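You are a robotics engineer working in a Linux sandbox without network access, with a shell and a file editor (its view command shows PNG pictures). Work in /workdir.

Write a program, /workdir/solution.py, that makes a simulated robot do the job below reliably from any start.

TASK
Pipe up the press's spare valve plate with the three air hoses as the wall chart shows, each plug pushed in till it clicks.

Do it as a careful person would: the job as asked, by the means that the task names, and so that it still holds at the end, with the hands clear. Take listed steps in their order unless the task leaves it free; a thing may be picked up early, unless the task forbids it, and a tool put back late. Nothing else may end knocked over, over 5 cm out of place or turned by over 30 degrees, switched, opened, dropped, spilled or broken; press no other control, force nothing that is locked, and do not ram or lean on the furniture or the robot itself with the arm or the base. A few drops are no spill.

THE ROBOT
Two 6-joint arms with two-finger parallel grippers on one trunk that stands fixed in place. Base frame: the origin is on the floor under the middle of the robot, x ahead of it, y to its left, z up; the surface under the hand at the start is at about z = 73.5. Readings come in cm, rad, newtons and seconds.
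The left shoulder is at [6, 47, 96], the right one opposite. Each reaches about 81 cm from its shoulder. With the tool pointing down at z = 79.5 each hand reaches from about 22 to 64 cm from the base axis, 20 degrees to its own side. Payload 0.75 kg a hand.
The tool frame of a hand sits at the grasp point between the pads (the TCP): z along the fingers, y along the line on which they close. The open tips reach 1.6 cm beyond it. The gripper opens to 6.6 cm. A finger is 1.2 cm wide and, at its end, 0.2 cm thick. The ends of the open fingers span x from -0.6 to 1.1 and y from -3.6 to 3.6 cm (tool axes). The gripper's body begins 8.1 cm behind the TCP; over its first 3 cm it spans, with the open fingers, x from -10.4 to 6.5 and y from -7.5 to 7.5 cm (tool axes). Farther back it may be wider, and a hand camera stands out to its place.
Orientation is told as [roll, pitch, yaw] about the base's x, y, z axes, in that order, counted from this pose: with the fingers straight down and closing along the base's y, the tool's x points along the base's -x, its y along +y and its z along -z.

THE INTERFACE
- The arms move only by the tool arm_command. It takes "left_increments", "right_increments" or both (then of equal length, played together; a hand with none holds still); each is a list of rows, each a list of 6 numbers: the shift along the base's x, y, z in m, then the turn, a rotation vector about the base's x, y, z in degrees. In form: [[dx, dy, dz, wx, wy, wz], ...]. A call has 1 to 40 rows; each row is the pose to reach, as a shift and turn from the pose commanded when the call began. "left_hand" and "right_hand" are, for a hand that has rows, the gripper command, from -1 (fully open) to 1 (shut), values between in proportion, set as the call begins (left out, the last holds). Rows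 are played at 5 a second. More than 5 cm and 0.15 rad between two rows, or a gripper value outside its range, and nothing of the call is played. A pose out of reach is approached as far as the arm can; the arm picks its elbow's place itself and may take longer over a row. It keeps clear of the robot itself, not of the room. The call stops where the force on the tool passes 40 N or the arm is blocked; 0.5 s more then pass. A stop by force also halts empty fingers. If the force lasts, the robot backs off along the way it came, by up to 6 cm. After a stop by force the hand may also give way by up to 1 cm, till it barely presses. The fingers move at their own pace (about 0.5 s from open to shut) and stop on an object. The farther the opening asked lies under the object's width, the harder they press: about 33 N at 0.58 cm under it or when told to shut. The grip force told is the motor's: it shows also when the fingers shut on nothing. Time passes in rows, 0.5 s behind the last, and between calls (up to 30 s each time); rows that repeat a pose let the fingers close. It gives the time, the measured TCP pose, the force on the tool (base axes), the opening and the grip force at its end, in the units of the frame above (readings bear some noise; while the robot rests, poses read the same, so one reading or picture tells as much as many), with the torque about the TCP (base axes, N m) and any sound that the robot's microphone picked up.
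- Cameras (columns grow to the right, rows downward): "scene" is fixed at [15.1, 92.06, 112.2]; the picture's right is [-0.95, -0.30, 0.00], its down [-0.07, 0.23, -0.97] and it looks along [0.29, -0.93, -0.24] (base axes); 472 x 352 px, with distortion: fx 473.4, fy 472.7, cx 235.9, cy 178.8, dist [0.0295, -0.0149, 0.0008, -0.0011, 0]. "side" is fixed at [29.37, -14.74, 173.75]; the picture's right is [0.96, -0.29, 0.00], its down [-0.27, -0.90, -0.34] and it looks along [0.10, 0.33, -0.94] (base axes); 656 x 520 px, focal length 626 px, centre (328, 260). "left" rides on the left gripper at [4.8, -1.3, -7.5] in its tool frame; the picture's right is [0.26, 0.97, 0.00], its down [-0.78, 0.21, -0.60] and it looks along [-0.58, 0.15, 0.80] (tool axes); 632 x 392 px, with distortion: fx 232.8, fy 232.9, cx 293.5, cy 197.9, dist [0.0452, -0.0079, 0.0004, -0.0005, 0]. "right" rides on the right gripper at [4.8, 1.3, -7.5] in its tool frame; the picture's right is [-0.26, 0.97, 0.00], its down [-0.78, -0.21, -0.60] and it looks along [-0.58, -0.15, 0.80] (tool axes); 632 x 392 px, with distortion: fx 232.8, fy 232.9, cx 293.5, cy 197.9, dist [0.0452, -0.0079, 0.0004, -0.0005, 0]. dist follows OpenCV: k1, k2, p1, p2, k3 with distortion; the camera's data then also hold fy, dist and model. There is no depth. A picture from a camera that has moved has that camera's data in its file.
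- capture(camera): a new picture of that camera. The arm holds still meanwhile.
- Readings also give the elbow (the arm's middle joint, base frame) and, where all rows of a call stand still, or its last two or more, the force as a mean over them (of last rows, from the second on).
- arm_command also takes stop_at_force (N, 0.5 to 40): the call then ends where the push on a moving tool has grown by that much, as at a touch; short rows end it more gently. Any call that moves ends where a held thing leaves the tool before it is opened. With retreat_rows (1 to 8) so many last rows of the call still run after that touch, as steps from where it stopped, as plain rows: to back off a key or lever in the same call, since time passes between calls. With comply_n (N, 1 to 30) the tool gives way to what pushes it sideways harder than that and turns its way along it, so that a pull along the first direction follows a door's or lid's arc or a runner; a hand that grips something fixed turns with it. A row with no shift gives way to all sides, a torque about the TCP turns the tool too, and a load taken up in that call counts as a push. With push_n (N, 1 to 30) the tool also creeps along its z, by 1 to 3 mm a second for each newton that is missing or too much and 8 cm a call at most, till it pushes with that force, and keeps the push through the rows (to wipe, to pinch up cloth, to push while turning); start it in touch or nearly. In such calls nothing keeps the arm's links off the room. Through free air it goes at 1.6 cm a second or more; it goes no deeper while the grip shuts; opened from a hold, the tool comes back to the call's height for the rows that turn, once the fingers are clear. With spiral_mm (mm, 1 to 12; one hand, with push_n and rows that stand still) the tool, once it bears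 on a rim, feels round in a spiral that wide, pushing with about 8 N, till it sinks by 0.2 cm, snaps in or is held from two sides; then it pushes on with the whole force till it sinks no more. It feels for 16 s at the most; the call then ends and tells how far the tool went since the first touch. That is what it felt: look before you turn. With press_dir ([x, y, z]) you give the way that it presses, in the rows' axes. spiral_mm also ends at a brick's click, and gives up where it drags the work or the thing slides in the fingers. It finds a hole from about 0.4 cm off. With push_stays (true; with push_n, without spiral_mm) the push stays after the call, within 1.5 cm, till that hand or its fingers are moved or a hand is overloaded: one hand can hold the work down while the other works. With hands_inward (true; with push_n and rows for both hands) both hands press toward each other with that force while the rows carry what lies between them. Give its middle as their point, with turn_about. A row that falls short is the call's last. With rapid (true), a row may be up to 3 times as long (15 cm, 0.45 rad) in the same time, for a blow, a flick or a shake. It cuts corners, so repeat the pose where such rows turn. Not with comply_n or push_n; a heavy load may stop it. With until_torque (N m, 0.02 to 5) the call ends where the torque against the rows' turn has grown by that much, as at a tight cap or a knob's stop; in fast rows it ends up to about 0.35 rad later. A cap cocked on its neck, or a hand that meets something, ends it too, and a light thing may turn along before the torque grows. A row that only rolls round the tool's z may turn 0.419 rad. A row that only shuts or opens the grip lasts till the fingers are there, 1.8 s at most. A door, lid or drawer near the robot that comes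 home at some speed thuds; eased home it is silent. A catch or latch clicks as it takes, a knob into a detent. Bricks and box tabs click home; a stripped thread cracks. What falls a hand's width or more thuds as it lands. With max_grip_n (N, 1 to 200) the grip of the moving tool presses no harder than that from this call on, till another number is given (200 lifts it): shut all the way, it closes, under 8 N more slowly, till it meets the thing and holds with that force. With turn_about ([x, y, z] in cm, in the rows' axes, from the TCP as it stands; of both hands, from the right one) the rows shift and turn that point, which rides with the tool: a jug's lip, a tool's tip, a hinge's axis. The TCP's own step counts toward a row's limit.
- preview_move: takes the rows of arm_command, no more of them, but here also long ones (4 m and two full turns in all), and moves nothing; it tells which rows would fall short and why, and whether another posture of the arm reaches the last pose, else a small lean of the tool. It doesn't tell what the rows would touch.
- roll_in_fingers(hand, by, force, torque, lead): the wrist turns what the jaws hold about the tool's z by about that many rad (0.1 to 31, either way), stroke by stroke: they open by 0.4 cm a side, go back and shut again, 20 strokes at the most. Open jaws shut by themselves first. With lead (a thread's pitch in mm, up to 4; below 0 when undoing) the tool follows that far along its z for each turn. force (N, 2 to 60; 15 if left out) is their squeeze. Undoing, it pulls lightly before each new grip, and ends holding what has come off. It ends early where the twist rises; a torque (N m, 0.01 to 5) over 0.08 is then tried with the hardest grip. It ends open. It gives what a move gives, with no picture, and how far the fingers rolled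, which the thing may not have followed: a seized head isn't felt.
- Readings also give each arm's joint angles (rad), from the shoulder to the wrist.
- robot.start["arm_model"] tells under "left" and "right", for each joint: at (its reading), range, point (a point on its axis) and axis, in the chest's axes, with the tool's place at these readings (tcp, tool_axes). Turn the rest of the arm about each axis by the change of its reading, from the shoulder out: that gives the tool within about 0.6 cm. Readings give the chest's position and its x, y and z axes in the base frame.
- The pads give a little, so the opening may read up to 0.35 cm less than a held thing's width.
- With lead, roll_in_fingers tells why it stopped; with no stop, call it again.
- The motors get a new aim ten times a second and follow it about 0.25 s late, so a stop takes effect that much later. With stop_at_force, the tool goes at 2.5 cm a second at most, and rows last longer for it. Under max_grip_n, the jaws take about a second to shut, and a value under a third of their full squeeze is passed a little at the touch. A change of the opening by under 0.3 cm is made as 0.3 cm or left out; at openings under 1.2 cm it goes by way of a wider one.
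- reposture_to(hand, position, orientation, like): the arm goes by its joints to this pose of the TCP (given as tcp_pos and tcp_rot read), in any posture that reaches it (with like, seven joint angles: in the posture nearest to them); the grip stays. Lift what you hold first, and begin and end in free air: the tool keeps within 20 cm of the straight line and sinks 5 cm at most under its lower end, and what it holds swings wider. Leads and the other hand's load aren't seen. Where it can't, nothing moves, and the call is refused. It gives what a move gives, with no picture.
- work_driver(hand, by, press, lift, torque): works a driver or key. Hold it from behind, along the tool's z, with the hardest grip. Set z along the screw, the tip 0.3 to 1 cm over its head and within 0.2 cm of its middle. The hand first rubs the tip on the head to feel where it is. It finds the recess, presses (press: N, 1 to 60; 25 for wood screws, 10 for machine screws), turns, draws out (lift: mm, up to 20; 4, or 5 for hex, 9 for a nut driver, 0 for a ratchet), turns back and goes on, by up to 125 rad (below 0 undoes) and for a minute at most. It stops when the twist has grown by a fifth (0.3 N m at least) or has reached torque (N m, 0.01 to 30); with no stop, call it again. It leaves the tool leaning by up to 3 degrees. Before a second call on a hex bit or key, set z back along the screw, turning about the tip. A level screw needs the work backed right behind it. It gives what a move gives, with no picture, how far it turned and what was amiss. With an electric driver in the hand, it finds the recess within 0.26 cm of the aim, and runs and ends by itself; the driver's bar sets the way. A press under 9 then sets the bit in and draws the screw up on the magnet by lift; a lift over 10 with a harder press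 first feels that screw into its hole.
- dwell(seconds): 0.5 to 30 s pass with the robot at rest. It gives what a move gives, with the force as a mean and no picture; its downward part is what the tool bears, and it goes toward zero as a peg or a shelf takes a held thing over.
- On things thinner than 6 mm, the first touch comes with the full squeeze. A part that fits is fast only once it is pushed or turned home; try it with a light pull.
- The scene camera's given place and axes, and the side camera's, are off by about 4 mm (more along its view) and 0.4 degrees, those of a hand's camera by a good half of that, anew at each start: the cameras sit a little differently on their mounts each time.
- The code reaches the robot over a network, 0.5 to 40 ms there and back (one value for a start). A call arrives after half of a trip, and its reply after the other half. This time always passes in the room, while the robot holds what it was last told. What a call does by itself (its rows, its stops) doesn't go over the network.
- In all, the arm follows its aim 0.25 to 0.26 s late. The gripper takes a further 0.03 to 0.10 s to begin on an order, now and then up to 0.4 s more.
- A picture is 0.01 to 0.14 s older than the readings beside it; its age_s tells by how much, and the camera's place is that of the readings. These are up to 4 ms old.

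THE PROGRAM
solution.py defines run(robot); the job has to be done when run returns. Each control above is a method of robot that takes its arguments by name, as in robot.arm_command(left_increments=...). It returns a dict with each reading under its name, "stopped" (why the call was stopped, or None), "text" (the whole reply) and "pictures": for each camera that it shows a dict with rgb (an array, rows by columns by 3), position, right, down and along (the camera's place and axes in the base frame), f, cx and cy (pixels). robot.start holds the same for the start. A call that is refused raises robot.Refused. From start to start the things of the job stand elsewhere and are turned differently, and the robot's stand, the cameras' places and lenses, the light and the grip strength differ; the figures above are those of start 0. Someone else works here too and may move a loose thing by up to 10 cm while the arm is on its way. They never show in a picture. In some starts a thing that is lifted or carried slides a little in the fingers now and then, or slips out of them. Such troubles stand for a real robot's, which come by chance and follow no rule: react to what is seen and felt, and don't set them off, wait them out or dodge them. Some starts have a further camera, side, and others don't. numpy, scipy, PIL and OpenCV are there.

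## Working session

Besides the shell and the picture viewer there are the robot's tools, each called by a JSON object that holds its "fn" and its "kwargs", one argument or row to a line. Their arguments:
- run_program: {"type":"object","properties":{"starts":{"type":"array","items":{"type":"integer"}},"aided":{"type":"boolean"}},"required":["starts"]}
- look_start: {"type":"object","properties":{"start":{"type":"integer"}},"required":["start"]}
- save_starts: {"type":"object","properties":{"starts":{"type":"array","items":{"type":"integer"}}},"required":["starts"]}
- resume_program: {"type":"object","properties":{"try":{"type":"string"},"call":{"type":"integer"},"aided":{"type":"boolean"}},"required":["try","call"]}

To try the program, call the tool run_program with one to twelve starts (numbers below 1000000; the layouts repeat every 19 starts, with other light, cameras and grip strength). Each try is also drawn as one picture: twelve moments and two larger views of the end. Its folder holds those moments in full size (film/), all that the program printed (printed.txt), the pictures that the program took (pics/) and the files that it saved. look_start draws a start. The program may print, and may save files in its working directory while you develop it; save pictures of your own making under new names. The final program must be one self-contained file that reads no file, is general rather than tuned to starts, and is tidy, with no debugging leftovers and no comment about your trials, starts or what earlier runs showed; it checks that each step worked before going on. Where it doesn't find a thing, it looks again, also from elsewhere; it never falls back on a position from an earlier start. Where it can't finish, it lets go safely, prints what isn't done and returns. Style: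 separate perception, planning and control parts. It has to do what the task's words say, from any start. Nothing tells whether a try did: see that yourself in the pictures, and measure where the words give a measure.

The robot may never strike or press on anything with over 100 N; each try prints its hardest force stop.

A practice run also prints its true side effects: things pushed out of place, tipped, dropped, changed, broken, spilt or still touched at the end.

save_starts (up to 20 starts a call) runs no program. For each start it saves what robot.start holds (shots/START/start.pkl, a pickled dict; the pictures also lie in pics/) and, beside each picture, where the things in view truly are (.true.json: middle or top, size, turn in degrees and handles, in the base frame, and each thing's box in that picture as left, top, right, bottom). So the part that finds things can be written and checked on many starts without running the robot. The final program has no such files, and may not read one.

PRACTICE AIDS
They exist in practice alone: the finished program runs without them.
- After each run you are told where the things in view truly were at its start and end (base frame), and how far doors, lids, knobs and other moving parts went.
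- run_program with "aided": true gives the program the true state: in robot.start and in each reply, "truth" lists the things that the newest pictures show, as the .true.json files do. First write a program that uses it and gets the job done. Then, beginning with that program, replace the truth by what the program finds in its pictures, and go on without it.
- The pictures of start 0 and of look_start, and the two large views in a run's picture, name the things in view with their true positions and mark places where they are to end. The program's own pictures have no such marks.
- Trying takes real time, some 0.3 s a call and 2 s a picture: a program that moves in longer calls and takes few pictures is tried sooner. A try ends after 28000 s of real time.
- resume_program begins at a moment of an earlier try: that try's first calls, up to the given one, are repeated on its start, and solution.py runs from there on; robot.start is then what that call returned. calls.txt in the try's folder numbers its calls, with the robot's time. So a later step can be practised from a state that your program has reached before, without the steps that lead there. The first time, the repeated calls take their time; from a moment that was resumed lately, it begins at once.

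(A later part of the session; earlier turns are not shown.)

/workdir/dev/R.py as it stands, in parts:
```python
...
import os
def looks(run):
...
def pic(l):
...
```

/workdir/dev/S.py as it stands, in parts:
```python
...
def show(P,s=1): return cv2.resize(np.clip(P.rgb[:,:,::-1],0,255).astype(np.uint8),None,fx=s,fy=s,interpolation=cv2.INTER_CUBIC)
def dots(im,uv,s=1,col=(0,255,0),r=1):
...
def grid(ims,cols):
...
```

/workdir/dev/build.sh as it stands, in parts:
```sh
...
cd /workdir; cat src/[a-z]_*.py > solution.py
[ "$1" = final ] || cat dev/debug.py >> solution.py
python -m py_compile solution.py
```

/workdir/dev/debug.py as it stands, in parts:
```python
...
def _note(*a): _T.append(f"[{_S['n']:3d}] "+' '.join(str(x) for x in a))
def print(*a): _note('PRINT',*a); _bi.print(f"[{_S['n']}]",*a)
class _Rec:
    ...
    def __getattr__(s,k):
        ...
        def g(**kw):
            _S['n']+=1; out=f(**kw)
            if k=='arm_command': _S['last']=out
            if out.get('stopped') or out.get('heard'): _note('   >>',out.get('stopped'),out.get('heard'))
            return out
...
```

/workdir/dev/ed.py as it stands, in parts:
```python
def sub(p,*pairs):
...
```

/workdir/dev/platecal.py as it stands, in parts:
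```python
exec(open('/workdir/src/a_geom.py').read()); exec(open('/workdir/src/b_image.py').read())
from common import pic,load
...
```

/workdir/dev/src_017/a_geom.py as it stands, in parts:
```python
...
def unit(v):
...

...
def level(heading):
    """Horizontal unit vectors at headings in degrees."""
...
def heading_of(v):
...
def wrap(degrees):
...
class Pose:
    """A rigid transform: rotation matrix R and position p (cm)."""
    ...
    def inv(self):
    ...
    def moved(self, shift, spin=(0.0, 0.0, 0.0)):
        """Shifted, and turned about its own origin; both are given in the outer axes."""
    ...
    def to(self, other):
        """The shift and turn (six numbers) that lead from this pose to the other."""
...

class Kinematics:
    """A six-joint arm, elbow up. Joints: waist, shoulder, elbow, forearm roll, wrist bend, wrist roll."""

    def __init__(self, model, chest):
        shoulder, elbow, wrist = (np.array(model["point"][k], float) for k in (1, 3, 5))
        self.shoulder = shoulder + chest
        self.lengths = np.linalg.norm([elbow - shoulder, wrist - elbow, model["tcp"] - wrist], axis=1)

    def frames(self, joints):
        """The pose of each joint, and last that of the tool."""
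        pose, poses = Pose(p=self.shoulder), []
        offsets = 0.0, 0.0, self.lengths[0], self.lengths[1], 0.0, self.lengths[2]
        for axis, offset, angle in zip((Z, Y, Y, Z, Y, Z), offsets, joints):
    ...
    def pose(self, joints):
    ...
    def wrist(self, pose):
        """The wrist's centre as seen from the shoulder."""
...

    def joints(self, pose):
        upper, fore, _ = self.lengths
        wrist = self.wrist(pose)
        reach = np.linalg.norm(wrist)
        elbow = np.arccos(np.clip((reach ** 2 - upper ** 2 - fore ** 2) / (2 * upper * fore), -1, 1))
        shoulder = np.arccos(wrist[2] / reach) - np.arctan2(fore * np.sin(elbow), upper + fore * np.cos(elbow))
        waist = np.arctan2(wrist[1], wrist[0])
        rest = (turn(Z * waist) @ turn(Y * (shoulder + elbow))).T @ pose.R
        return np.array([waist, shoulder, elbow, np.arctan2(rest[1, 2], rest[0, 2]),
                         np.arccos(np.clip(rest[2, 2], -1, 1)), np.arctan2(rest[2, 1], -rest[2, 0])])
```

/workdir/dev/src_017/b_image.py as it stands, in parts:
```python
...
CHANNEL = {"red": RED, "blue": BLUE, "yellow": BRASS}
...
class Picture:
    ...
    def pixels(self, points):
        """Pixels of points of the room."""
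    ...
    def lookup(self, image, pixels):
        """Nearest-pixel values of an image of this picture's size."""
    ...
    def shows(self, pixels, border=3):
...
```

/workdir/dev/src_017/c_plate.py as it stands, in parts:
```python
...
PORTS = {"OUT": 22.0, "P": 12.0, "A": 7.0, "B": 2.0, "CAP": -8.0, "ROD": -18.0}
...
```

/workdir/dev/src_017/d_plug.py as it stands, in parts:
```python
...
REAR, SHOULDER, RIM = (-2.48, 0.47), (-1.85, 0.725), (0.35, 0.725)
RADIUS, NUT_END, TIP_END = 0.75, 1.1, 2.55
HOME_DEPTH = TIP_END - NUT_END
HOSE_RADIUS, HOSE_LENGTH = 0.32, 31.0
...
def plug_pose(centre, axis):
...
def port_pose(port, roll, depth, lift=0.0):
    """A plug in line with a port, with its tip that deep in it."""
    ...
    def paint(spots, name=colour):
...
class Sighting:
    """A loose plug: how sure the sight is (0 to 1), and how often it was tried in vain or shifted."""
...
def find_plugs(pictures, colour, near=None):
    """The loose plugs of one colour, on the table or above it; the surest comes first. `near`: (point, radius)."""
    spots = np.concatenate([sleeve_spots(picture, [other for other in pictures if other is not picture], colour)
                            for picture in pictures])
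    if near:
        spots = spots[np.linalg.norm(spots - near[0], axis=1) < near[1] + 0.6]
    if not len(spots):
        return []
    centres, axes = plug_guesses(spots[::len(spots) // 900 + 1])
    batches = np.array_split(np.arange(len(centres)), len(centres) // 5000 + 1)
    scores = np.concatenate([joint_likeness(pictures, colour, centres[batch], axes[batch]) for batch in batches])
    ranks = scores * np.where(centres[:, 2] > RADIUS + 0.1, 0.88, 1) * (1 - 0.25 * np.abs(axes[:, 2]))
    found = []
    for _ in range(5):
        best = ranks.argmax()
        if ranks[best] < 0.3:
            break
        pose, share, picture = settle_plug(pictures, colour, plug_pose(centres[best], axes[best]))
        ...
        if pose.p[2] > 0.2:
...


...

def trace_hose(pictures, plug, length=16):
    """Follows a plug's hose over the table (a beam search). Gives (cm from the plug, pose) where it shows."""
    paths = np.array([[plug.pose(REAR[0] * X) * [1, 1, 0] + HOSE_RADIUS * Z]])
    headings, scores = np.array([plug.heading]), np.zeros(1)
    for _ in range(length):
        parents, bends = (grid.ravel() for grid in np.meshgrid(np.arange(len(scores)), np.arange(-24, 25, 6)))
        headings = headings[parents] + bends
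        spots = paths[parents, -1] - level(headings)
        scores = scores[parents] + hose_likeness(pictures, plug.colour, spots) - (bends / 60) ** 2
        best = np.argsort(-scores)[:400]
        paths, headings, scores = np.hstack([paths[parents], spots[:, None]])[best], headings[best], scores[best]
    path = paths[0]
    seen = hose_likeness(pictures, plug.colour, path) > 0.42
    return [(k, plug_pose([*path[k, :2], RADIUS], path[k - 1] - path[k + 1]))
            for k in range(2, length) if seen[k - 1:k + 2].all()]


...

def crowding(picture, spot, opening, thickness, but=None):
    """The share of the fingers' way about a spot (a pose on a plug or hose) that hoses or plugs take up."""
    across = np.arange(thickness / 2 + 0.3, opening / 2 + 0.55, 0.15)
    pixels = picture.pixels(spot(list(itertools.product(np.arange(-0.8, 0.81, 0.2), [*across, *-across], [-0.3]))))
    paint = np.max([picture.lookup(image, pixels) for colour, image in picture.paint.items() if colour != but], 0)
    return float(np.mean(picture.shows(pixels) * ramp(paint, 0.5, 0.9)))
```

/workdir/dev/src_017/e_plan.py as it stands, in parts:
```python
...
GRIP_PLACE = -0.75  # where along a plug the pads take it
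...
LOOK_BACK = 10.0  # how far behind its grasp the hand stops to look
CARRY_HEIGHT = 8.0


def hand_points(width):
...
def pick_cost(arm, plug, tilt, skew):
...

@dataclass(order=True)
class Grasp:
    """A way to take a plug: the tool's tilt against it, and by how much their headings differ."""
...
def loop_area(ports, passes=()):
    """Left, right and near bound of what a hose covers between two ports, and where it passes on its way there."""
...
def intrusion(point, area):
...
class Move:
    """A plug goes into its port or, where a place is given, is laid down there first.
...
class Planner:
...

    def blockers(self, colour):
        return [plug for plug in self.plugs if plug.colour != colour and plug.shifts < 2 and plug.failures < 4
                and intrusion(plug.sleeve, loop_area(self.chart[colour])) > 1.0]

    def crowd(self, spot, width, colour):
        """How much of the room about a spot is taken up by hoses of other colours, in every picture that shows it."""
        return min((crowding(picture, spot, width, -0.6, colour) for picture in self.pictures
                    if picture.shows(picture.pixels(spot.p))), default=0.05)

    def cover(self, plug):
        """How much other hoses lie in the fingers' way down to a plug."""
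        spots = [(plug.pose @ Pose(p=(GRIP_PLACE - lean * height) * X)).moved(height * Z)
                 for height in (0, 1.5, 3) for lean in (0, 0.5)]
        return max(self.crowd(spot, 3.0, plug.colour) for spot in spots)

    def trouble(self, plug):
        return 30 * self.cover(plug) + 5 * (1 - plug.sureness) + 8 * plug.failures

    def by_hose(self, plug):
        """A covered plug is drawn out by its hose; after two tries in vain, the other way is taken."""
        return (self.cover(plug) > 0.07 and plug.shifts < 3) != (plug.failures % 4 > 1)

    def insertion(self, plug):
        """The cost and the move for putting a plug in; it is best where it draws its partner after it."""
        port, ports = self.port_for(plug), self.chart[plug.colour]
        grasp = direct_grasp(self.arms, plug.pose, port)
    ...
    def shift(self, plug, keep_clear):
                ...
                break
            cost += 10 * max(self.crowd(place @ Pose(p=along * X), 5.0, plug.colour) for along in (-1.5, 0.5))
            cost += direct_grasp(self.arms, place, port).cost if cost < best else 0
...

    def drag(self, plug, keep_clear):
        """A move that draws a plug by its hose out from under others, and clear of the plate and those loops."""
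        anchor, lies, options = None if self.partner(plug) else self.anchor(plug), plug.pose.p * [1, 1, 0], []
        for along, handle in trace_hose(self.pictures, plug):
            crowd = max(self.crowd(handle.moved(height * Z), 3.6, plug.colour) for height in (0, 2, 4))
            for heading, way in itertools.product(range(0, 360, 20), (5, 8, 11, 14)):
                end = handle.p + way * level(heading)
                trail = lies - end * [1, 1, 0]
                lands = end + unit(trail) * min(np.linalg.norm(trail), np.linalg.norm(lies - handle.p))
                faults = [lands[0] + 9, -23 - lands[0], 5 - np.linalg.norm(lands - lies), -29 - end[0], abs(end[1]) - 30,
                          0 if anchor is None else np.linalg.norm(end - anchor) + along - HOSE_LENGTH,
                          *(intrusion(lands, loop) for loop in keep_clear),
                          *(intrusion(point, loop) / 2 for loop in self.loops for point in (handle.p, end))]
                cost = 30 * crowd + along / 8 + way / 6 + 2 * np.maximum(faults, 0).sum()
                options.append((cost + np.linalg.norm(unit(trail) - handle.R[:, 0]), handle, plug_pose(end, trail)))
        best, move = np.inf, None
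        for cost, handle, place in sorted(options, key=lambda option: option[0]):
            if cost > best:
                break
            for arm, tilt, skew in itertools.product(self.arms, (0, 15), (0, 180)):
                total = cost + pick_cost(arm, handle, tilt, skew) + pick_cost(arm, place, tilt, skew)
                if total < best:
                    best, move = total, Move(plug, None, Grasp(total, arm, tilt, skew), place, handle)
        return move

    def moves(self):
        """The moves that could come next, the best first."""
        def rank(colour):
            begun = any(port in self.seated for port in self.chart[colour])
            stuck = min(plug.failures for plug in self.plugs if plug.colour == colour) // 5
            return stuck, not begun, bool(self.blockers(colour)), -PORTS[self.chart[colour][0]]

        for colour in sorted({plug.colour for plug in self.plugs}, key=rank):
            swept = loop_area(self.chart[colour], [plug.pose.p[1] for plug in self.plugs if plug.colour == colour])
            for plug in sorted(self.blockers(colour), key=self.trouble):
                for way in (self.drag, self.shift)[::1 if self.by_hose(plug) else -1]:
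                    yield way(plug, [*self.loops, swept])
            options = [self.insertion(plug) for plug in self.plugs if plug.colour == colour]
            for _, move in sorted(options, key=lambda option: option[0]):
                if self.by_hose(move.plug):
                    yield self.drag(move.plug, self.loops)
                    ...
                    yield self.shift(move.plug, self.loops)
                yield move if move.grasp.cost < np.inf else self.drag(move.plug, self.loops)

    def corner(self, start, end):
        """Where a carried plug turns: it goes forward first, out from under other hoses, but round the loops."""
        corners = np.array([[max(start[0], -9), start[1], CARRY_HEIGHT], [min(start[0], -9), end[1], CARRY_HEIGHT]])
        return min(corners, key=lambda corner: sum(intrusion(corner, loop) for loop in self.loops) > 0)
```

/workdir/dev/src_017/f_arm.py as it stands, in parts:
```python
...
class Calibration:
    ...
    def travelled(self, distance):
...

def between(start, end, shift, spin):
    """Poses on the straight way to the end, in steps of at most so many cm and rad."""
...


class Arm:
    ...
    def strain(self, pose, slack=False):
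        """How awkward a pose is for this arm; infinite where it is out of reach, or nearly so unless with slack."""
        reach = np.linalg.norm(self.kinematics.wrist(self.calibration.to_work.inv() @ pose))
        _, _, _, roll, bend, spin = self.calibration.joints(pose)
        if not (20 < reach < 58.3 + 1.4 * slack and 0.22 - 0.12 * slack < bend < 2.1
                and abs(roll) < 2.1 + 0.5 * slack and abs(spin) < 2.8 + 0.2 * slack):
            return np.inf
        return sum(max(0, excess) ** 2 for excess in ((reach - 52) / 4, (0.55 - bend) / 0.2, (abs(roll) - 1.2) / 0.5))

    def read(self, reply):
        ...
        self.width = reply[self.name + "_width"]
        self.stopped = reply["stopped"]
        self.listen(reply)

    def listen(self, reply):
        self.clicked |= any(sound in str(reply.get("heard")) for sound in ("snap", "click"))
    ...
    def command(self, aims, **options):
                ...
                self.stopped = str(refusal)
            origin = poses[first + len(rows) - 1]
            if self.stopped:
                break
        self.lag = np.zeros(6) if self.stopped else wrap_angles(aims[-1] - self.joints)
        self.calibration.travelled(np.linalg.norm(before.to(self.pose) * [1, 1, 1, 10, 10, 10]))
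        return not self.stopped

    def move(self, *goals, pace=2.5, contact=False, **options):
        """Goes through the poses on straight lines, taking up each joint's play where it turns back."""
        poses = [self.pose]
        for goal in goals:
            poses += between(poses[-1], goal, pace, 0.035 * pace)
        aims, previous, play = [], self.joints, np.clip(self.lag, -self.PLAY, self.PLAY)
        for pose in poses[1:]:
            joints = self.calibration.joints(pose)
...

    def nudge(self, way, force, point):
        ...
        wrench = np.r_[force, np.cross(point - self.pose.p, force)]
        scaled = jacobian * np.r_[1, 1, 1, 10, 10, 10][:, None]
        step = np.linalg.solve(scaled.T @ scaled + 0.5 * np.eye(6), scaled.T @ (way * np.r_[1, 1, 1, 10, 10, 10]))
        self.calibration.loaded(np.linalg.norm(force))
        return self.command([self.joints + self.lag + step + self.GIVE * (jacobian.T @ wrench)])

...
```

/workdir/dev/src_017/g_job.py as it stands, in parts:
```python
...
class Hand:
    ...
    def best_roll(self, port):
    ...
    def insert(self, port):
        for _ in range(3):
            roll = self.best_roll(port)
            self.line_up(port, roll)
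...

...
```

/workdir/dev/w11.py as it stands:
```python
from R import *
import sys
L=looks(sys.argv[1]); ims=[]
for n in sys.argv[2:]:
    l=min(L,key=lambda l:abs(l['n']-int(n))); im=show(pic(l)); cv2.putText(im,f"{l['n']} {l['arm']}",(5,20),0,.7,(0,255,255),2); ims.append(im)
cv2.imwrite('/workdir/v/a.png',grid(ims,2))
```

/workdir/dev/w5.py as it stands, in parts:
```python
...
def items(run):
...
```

```bash
cd /workdir && python - <<'E'
import sys; sys.path.insert(0,'dev')
from ed import *
sub('src/a_geom.py',
'''class Kinematics:
    """A six-joint arm, elbow up. Joints: waist, shoulder, elbow, forearm roll, wrist bend, wrist roll."""
''','''class Kinematics:
    """A six-joint arm, elbow up. Joints: waist, shoulder, elbow, forearm roll, wrist bend, wrist roll."""
    DECK_EDGE = np.array([13.6, 0.0, -9.2])  # the upper front edge of the robot's stand, from the shoulder
    SPINE = np.array([[0, 1.5, -4], [0, -1.5, -4], [0, 0, -10], [0, 0, -15], [0, 0, -21]])  # points inside the hand
''',
'''    def joints(self, pose):
        upper, fore, _ = self.lengths
''','''    def deck_gap(self, pose):
        """How far the hand's middle line is from the robot's stand."""
        return (pose(self.SPINE) - self.shoulder - self.DECK_EDGE)[:, ::2].max(1).min()

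    def joints(self, pose):
        upper, fore, _ = self.lengths
''')
sub('src/f_arm.py',
'''        reach = np.linalg.norm(self.kinematics.wrist(self.calibration.to_work.inv() @ pose))
        _, _, _, roll, bend, spin = self.calibration.joints(pose)
        if not (20 < reach < 58.3 + 1.4 * slack and 0.22 - 0.12 * slack < bend < 2.1
                and abs(roll) < 2.1 + 0.5 * slack and abs(spin) < 2.8 + 0.2 * slack):
            return np.inf
''','''        reach = np.linalg.norm(self.kinematics.wrist(self.calibration.to_work.inv() @ pose))
        _, _, _, roll, bend, spin = joints = self.calibration.joints(pose)
        if not (20 < reach < 58.3 + 1.4 * slack and 0.22 - 0.12 * slack < bend < 2.1
                and abs(roll) < 2.1 + 0.5 * slack and abs(spin) < 2.8 + 0.2 * slack
                and self.kinematics.deck_gap(self.kinematics.pose(joints)) > 4.6 - 0.8 * slack):
            return np.inf
''',
'''        self.stopped = reply["stopped"]
        self.listen(reply)
''','''        self.stopped = reply["stopped"]
        self.fell_short = self.name + " hand out of reach" in reply["text"]
        self.listen(reply)
''',
'''            origin = poses[first + len(rows) - 1]
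            if self.stopped:
''','''            origin = poses[first + len(rows) - 1]
            if self.fell_short and span(origin, self.kinematics.pose(self.joints)) > 1.5:
                self.stopped = self.stopped or "the pose is out of its reach"
            if self.stopped:
''',
'''        self.calibration.travelled(np.linalg.norm(before.to(self.pose) * [1, 1, 1, 10, 10, 10]))
''','''        self.calibration.travelled(span(before, self.pose))
''',
'''def between(start, end, shift, spin):''','''LEVER = np.array([1, 1, 1, 10, 10, 10])  # weighs turns against shifts: a radian counts as 10 cm


def span(start, end):
    return np.linalg.norm(start.to(end) * LEVER)


def between(start, end, shift, spin):''',
'''        scaled = jacobian * np.r_[1, 1, 1, 10, 10, 10][:, None]
        step = np.linalg.solve(scaled.T @ scaled + 0.5 * np.eye(6), scaled.T @ (way * np.r_[1, 1, 1, 10, 10, 10]))
''','''        scaled = jacobian * LEVER[:, None]
        step = np.linalg.solve(scaled.T @ scaled + 0.5 * np.eye(6), scaled.T @ (way * LEVER))
''')
sub('src/d_plug.py',
'''def crowding(picture, spot, opening, thickness, but=None):
    """The share of the fingers' way about a spot (a pose on a plug or hose) that hoses or plugs take up."""
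''','''def crowding(picture, spot, opening, thickness, colours=tuple(CHANNEL)):
    """The share of the fingers' way about a spot (a pose on a plug or hose) that those colours take up."""
''',
'''    paint = np.max([picture.lookup(image, pixels) for colour, image in picture.paint.items() if colour != but], 0)
''','''    paint = np.max([picture.lookup(picture.paint[colour], pixels) for colour in colours], 0)
''',
'''def trace_hose(pictures, plug, length=16):
    """Follows a plug's hose over the table (a beam search). Gives (cm from the plug, pose) where it shows."""
    paths = np.array([[plug.pose(REAR[0] * X) * [1, 1, 0] + HOSE_RADIUS * Z]])
    headings, scores = np.array([plug.heading]), np.zeros(1)
    for _ in range(length):
        parents, bends = (grid.ravel() for grid in np.meshgrid(np.arange(len(scores)), np.arange(-24, 25, 6)))
        headings = headings[parents] + bends
        spots = paths[parents, -1] - level(headings)
''','''def trace_hose(pictures, plug, length=16):
    """Follows a plug's hose down to the table and over it (a beam search).

    Gives (cm from the plug, pose) where it lies on the table and shows.
    """
    paths, headings, scores = plug.pose([[REAR[0] * X]]), np.array([plug.heading]), np.zeros(1)
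    heights = np.interp(np.arange(length + 1), (2, 13), (paths[0, 0, 2], HOSE_RADIUS))
    for height in heights[1:]:
        parents, bends = (grid.ravel() for grid in np.meshgrid(np.arange(len(scores)), np.arange(-24, 25, 6)))
        headings = headings[parents] + bends
        spots = (paths[parents, -1] - level(headings)) * [1, 1, 0] + height * Z
''',
'''            for k in range(2, length) if seen[k - 1:k + 2].all()]
''','''            for k in range(2, length) if seen[k - 1:k + 2].all() and heights[k] < 1.2]
''')
between('src/e_plan.py','    def blockers(self, colour):','    def trouble(self, plug):','''    def blockers(self, colour):
        """The other plugs that would end up under that hose's loop, unless they lie under the hose as it is."""
        return [plug for plug in self.plugs if plug.colour != colour and plug.shifts < 2 and plug.failures < 4
                and intrusion(plug.sleeve, loop_area(self.chart[colour])) > 1.0 and not self.pinned(plug, [colour])]

    def crowd(self, spot, width, colours):
        """How much of the room about a spot those colours take up, in every picture that shows it."""
        return min((crowding(picture, spot, width, -0.6, colours) for picture in self.pictures
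                    if picture.shows(picture.pixels(spot.p))), default=0.05)

    def others(self, plug):
        return [colour for colour in self.chart if colour != plug.colour]

    def cover(self, plug, colours):
        """How much hoses of those colours lie in the fingers' way down to a plug."""
        spots = [(plug.pose @ Pose(p=(GRIP_PLACE - lean * height) * X)).moved(height * Z)
                 for height in (0, 1.5, 3) for lean in (0, 0.5)]
        return max(self.crowd(spot, 3.0, colours) for spot in spots)

    def pinned(self, plug, colours):
        """Whether a hose of those colours that is still loose covers a plug."""
        loose = {other.colour for other in self.plugs} & set(colours)
        return bool(loose) and self.cover(plug, loose) > COVERED

''')
sub('src/e_plan.py',
'''CARRY_HEIGHT = 8.0
''','''CARRY_HEIGHT = 8.0
COVERED = 0.07  # from this share of other hoses in the fingers' way, a plug counts as covered
''',
'''        return 30 * self.cover(plug) + 5''','''        return 30 * self.cover(plug, self.others(plug)) + 5''',
'''        return (self.cover(plug) > 0.07 and plug.shifts < 3) != (plug.failures % 4 > 1)''',
'''        return (self.cover(plug, self.others(plug)) > COVERED and plug.shifts < 3) != (plug.failures % 4 > 1)''',
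'''5.0, plug.colour) for along''','''5.0, self.others(plug)) for along''')
between('src/e_plan.py','    def drag(self, plug, keep_clear):','    def moves(self):','''    def drag(self, plug, keep_clear):
        """A move that draws a plug by its hose out from under others, and clear of the plate and those loops."""
        partner, lies, options = self.partner(plug), plug.pose.p * [1, 1, 0], []
        anchor = None if partner else self.anchor(plug)
        bystanders = [other.sleeve for other in self.plugs if other.colour != plug.colour]
        for along, handle in trace_hose(self.pictures, plug):
            crowd = self.handle_crowd(plug, handle)
            for heading, way in itertools.product(range(0, 360, 20), (5, 8, 11, 14)):
                end = handle.p + way * level(heading)
                trail = lies - end * [1, 1, 0]
                lands = end + unit(trail) * min(np.linalg.norm(trail), np.linalg.norm(lies - handle.p))
                place = swung(handle, end, trail)
                faults = [lands[0] + 9, -23 - lands[0], 5 - np.linalg.norm(lands - lies), -29 - end[0], abs(end[1]) - 30,
                          0 if anchor is None else np.linalg.norm(end - anchor) + along - HOSE_LENGTH,
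                          (-26 - place(handle.inv()(partner.sleeve))[0]) / 2 if partner else 0,
                          *((5 - np.linalg.norm(end - point)) / 4 for point in bystanders),
                          *(intrusion(lands, loop) for loop in keep_clear),
                          *(intrusion(point, loop) / 2 for loop in self.loops for point in (handle.p, end))]
                cost = 30 * crowd + along / 8 + way / 6 + 2 * np.maximum(faults, 0).sum()
                options.append((cost + np.linalg.norm(unit(trail) - handle.R[:, 0]), handle, place))
        return self.best_drag(plug, options)

    def reel_in(self, colour):
        """A move that draws the far part of a hose towards its empty port, where its free plug doesn't show."""
        taken, empty = sorted(self.chart[colour], key=lambda port: port not in self.seated)
        plug, options = Sighting(colour, port_pose(taken, 0, HOME_DEPTH), 1.0, None), []
        for along, handle in trace_hose(self.pictures, plug, int(HOSE_LENGTH) - 4):
            way = np.array([-11, PORTS[empty], RADIUS]) - handle.p
            place = swung(handle, handle.p + unit(way) * np.clip(np.linalg.norm(way), 5, 13), way)
            options.append((30 * self.handle_crowd(plug, handle) - along / 2, handle, place))
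        return self.best_drag(plug, options)

    def handle_crowd(self, plug, handle):
        return max(self.crowd(handle.moved(height * Z), 3.6, self.others(plug)) for height in (0, 2, 4))

    def best_drag(self, plug, options):
        """The move for the best of the options (cost, handle, place) that an arm can carry out."""
        best, move = np.inf, None
        for cost, handle, place in sorted(options, key=lambda option: option[0]):
            if cost > best:
                break
            for arm, tilt, skew in itertools.product(self.arms, (0, 15), (0, 180)):
                total = cost + pick_cost(arm, handle, tilt, skew) + pick_cost(arm, place, tilt, skew)
                total += turning_cost(arm, handle, place, tilt, skew) if total < best else 0
                if total < best:
                    best, move = total, Move(plug, None, Grasp(total, arm, tilt, skew), place, handle)
        return move

''')
E
grep -n "corner" src/g_job.py
```

```text
132:    def carry(self, port, corner):
133:        """Lifts the plug over the other hoses and takes it by way of the corner to before its port."""
137:        ways = [lifted.moved(share * (corner - lifted.p), start.to(end)[3:] * 0.6) for share in (1, 0.6, 0.3)]
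401:                hand.carry(move.port, planner.corner(plug.pose.p, port_point(move.port)))
```

```bash
cd /workdir && grep -n -E "skew 180" runs/01[67]_start*/notes.txt | cut -c1-230; grep -E "survey|PICK|DRAG|PRINT|home|PUT|>>|grip" runs/017_start51/notes.txt | cut -c1-200 | head -70
```

```text
runs/017_start39/notes.txt:64:[ 82] DRAG blue [-13.79  20.12   0.74] left tilt 15 skew 180 cost 2.2 [-21.14  16.     0.75] 26 -> [-28.66  13.26   0.75] 25
runs/017_start51/notes.txt:15:[ 44] DRAG blue [-15.    11.61   0.76] left tilt 15 skew 180 cost 3.2 [-24.38  11.71   0.75] -5 -> [-29.08  13.42   0.75] -7
runs/017_start51/notes.txt:23:[ 70] DRAG blue [-14.99  11.56   0.76] left tilt 15 skew 180 cost 3.1 [-24.42  11.81   0.75] -4 -> [-29.11  13.52   0.75] -8
runs/017_start51/notes.txt:86:[173] DRAG blue [-14.87  11.88   0.73] left tilt 15 skew 180 cost 1.4 [-21.31  11.77   0.75] 5 -> [-26.31  11.77   0.75] 1
[ 12] survey 6  r(-9.8 9.0 0.7|-3 -5|0.72) r(-11.8 -1.9 0.7|-6 -5|0.63) b(-18.0 13.8 0.7|-18 -5|0.64) b(-14.0 24.0 0.7|-20 -4|0.57) y(-18.9 -20.2 0.7|-18 -3|0.89) y(-15.7 -9.5 0.7|-13 -5|0.78)
[ 13] PICK blue [-14.    24.03   0.74] -20 left tilt 0 skew 0 cost 0.2 -> A (array([-15.  ,  26.  ,   0.75]), 30)
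[ 22]    grip 0.0 tcp [-14.42  24.21   1.47] F [-1.9   0.22  0.5 ] w 1.36
[ 24] PUT
[ 30]    grip 2.8 tcp [-15.41  25.76   1.63] F [-0.7  -0.29  1.7 ] w 2.76
[ 43] survey 6  r(-9.8 8.9 0.7|-6 -4|0.71) r(-11.8 -1.9 0.7|-7 -5|0.62) b(-15.0 11.6 0.8|-2 -4|0.59) b(-15.2 25.3 0.7|11 -4|0.66) y(-18.9 -20.2 0.7|-18 -3|0.89) y(-15.7 -9.5 0.7|-13 -5|0.77)
[ 44] DRAG blue [-15.    11.61   0.76] left tilt 15 skew 180 cost 3.2 [-24.38  11.71   0.75] -5 -> [-29.08  13.42   0.75] -7
[ 54]    grip 0.0 tcp [-19.75   9.03  25.71] F [-0.2  0.6 -4.1] w 0.0
[ 56]    grip 2.8 tcp [-17.2    7.56  38.24] F [ 0.5 -0.2  0.1] w 2.8
[ 57] PRINT the fingers do not hold the blue hose alone
[ 69] survey 6  r(-9.8 8.9 0.7|-7 -3|0.72) r(-11.8 -1.9 0.7|-6 -4|0.62) b(-15.2 25.3 0.7|10 -4|0.67) b(-15.0 11.6 0.8|-4 -4|0.59) y(-18.9 -20.2 0.7|-18 -3|0.88) y(-15.6 -9.5 0.7|-13 -5|0.79)
[ 70] DRAG blue [-14.99  11.56   0.76] left tilt 15 skew 180 cost 3.1 [-24.42  11.81   0.75] -4 -> [-29.11  13.52   0.75] -8
[ 80]    grip 0.0 tcp [-19.53   9.19  26.45] F [ 2.09 -0.92 -2.8 ] w 0.0
[ 82]    grip 2.8 tcp [-16.92   7.75  39.28] F [0.1 0.3 0.2] w 2.8
[ 83] PRINT the fingers do not hold the blue hose alone
[ 95] survey 6  r(-9.8 8.9 0.7|-6 -4|0.71) r(-11.8 -1.9 0.7|-6 -5|0.65) b(-15.2 25.3 0.7|12 -4|0.66) b(-30.7 16.1 0.8|-88 0|0.39) y(-18.9 -20.2 0.7|-18 -3|0.88) y(-15.7 -9.5 0.7|-14 -3|0.79)
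[ 96] PICK red [-9.76  8.95  0.72] -7 left tilt 15 skew 0 cost 0.4 -> OUT None
[105]    grip 0.0 tcp [-10.82   8.9    1.66] F [-1.1   0.11 -0.3 ] w 1.36
[153]    >> None snap
[157]    home True
[159]    grip 2.8 tcp [-2.16 22.08  5.44] F [ 1.69 -0.91 -0.3 ] w 2.84
[172] survey 6 OUT r(-11.4 3.4 0.8|-53 -1|0.72) b(-15.3 25.2 0.7|11 -4|0.65) b(-14.9 11.9 0.7|4 -4|0.48) y(-18.9 -20.2 0.7|-17 -3|0.87) y(-15.6 -9.5 0.7|-13 -4|0.77)
[173] DRAG blue [-14.87  11.88   0.73] left tilt 15 skew 180 cost 1.4 [-21.31  11.77   0.75] 5 -> [-26.31  11.77   0.75] 1
[182]    grip 0.0 tcp [-21.2   11.81   1.76] F [ 1.79 -1.01  0.6 ] w 0.48
[186]    grip 2.8 tcp [-26.26  11.89   2.61] F [ 0.4  0.2 -1.7] w 2.78
[191] survey 2 OUT r(-12.0 4.3 0.7|-53 -4|0.67) b(-19.9 11.7 0.7|-4 0|0.79) b(-16.8 23.7 0.7|0 -1|0.56) y(-18.7 -20.2 0.7|-15 -3|0.88) y(-15.6 -9.6 0.7|-14 -3|0.84)
[192] PICK blue [-16.79  23.69   0.73] 1 left tilt 0 skew 0 cost 0.3 -> A (array([-19.5 ,  24.  ,   0.75]), 30)
[201]    grip 0.0 tcp [-17.29  23.41   1.47] F [ 1.4  -0.11  0.5 ] w 1.36
[203] PUT
[209]    grip 2.8 tcp [-20.01  23.81   1.68] F [-0.11 -0.9  -1.3 ] w 2.76
[214] survey 2 OUT r(-11.2 4.3 0.7|-50 -3|0.67) b(-19.7 23.8 0.7|19 -5|0.78) b(-19.4 10.5 0.7|9 -2|0.77) y(-18.7 -20.2 0.7|-15 -3|0.89) y(-15.6 -9.6 0.8|-15 -3|0.85)
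[215] PICK red [-11.22   4.32   0.74] -50 left tilt 15 skew 0 cost 0.3 -> P None
[224]    grip 0.0 tcp [-11.74   4.87   1.75] F [-2.19  1.52  1.3 ] w 1.28
[271]    >> None snap
[275]    home True
[277]    grip 2.8 tcp [-1.93 12.01  5.56] F [-6.88  2.86  0.3 ] w 2.76
[282] survey 2 OUT/P b(-19.7 23.8 0.7|19 -4|0.80) b(-19.5 10.2 0.7|6 -5|0.79) y(-18.7 -20.2 0.7|-15 -3|0.89) y(-15.6 -9.6 0.7|-14 -4|0.80)
[283] PICK yellow [-15.6   -9.6    0.75] -15 left tilt 20 skew 0 cost 0.0 -> B None
[292]    grip 0.0 tcp [-16.77  -9.53   1.82] F [-1.07  3.11  0.6 ] w 1.36
[328]    >> None snap
[332]    home True
[334]    grip 2.8 tcp [-1.96  1.93  5.5 ] F [ 0.39 -1.4   0.9 ] w 2.76
[339] survey 2 B/OUT/P b(-19.5 10.3 0.7|6 -5|0.75) b(-19.7 23.8 0.7|18 -3|0.73) y(-14.2 -17.4 0.7|-61 -3|0.80)
[340] PICK yellow [-14.19 -17.38   0.75] -62 right tilt 15 skew 0 cost 2.9 -> ROD None
[349]    grip 0.0 tcp [-14.21 -17.17   1.9 ] F [3.85 6.27 3.2 ] w 1.26
[407]    >> None snap
[412]    home True
[414]    grip 2.8 tcp [ -1.55 -18.27   5.4 ] F [-3.83 -3.47 -0.1 ] w 2.76
[419] survey 2 B/OUT/P/ROD b(-19.7 23.6 0.7|18 -4|0.81) b(-19.5 10.1 0.7|6 -5|0.78)
[420] PICK blue [-19.52  10.12   0.73] 7 left tilt 25 skew 0 cost 0.5 -> CAP None
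[429]    grip 0.0 tcp [-20.79   9.87   1.75] F [0.1 0.1 0.1] w 1.36
[474]    >> None snap
[478]    home True
[480]    grip 2.8 tcp [-2.24 -7.97  5.56] F [ 1.49 -1.51  0.4 ] w 2.76
[485] survey 2 B/CAP/OUT/P/ROD b(-20.1 9.1 0.7|79 -3|0.78)
[486] PICK blue [-20.1    9.13   0.74] 80 left tilt 20 skew 0 cost 0.0 -> A None
[495]    grip 0.0 tcp [-20.32   8.27   1.72] F [-1.69  1.41 -0.3 ] w 1.3
[537]    >> None snap
[541]    home True
[543]    grip 2.8 tcp [-1.82  7.09  5.54] F [-3.09  0.93  0.2 ] w 2.78
[548] survey 2 A/B/CAP/OUT/P/ROD 
[570] PRINT All six plugs are home.
```

```bash
cd /workdir && python - <<'E'
import sys; sys.path.insert(0,'dev')
from ed import *
sub('src/e_plan.py',
'''                total += turning_cost(arm, handle, place, tilt, skew) if total < best else 0
''','',
'''@dataclass
class Move:''','''def swung(handle, place, direction):
    """A spot of a hose brought to a place and turned towards a direction, but not so far that its ends swing out."""
    heading = heading_of(handle.R[:, 0])
    return plug_pose(place, level(heading + np.clip(wrap(heading_of(direction) - heading), -30, 30)))


@dataclass
class Move:''',
'''        def rank(colour):
            begun = any(port in self.seated for port in self.chart[colour])
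            stuck = min(plug.failures for plug in self.plugs if plug.colour == colour) // 5
            return stuck, not begun, bool(self.blockers(colour)), -PORTS[self.chart[colour][0]]

''','''        def rank(colour):
            plugs = [plug for plug in self.plugs if plug.colour == colour]
            stuck = min(plug.failures for plug in plugs) // 5
            pinned = all(self.pinned(plug, self.others(plug)) for plug in plugs)
            begun = any(port in self.seated for port in self.chart[colour])
            return stuck, pinned, not begun, bool(self.blockers(colour)), -PORTS[self.chart[colour][0]]

''',
'''                yield move if move.grasp.cost < np.inf else self.drag(move.plug, self.loops)
''','''                yield move if move.grasp.cost < np.inf else self.drag(move.plug, self.loops)
        for colour, ports in self.chart.items():
            if len(self.seated & set(ports)) == 1:
                yield self.reel_in(colour)
''')
sub('src/f_arm.py',
'''        for goal in goals:
            poses += between(poses[-1], goal, pace, 0.035 * pace)
''','''        for goal in goals:
            for stage in self.stages(poses[-1], goal):
                poses += between(poses[-1], stage, pace, 0.035 * pace)
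''',
'''    def move(self, *goals''','''    def stages(self, start, goal):
        """Halves a wide turn of the hand, so that the wrist goes round the way that it can."""
        if np.linalg.norm(start.to(goal)[3:]) < 1.5:
            return [goal]
        middle = self.calibration.pose((self.calibration.joints(start) + self.calibration.joints(goal)) / 2)
        return [Pose(middle.R, (start.p + goal.p) / 2), goal]

    def move(self, *goals''')
sub('src/g_job.py','''        for _ in range(3):
            roll = self.best_roll(port)''','''        for _ in range(5):
            roll = self.best_roll(port)''')
sub('dev/debug.py','''            if out.get('stopped') or out.get('heard')''','''            if 'out of reach' in out.get('text',''): _note('   SHORT',out['text'].split('out of reach')[1][:260].replace('\\n',' '))
            if out.get('stopped') or out.get('heard')''')
E
cat > dev/x1.py <<'E'
from R import *
import sys
run=sys.argv[1]; ns=[int(a) for a in sys.argv[3:]]; port=sys.argv[2]
L=looks(run); ls=[l for l in L if l['n'] in ns]; P=[pic(l) for l in ls]
col={'OUT':'red','P':'red','A':'blue','CAP':'blue','B':'yellow','ROD':'yellow'}[port]
tr=trace_hose(P,Sighting(col,port_pose(port,0,HOME_DEPTH),1,None),27)
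for k,h in tr: print(k,h.p,round(heading_of(h.R[:,0])))
cv2.imwrite('/workdir/v/a.png',grid([dots(show(p),p.pixels(np.array([h.p for k,h in tr])-[0,0,.43]),r=2) for p in P],2))
E
python - <<'E'
import sys; sys.path.insert(0,'/workdir/dev')
from R import *
print([l['n'] for l in looks('017_start49') if 622<l['n']<640])
E
```

```text
[628, 629, 632, 633, 636, 637]
```

```bash
cd /workdir && python dev/x1.py 017_start49 A 628 629 632 633 636 637
```

```text
Traceback (most recent call last):
  File "/workdir/dev/x1.py", line 8, in <module>
    cv2.imwrite('/workdir/v/a.png',grid([dots(show(p),p.pixels(np.array([h.p for k,h in tr])-[0,0,.43]),r=2) for p in P],2))
                                                               ~~~~~~~~~~~~~~~~~~~~~~~~~~~~~^~~~~~~~~~
ValueError: operands could not be broadcast together with shapes (0,) (3,) 
```

View /workdir/v/a.png

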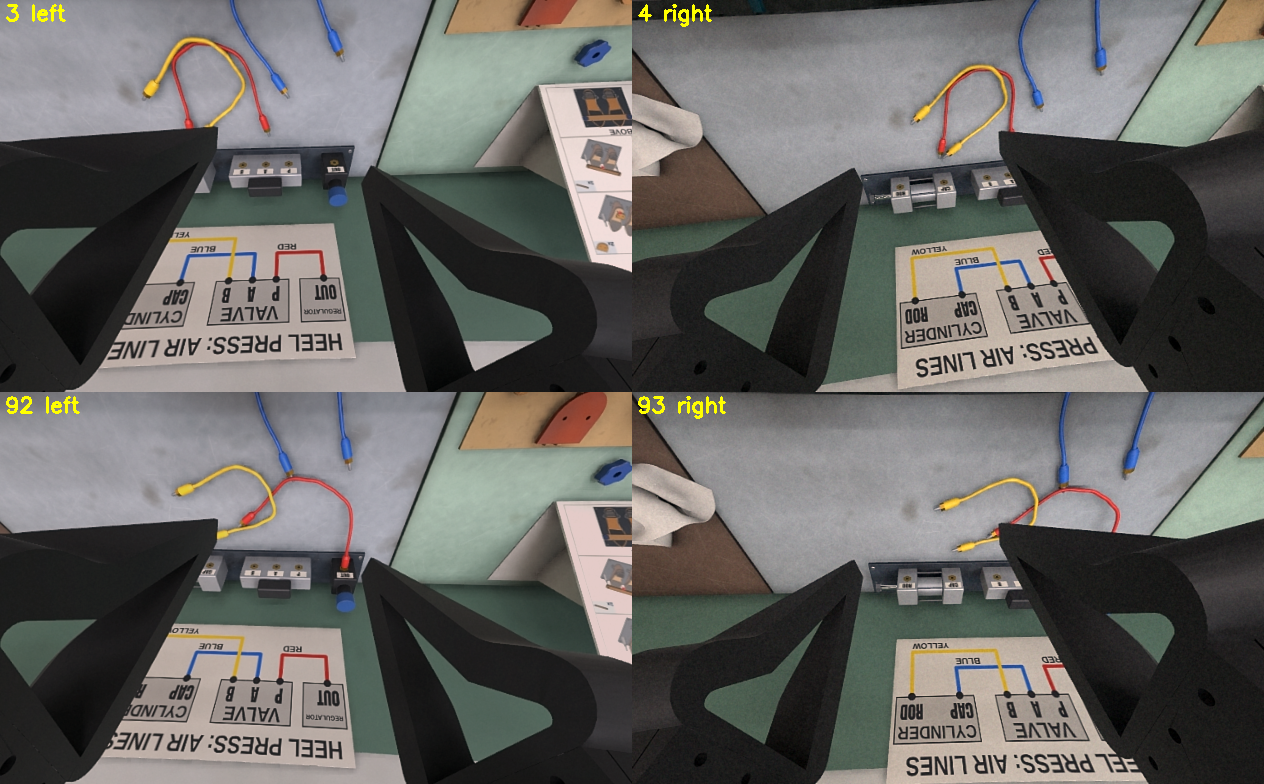

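```bash
cd /workdir && python dev/w11.py 017_start49 628 629 632 633 636 637
```

```text
(no output)
```

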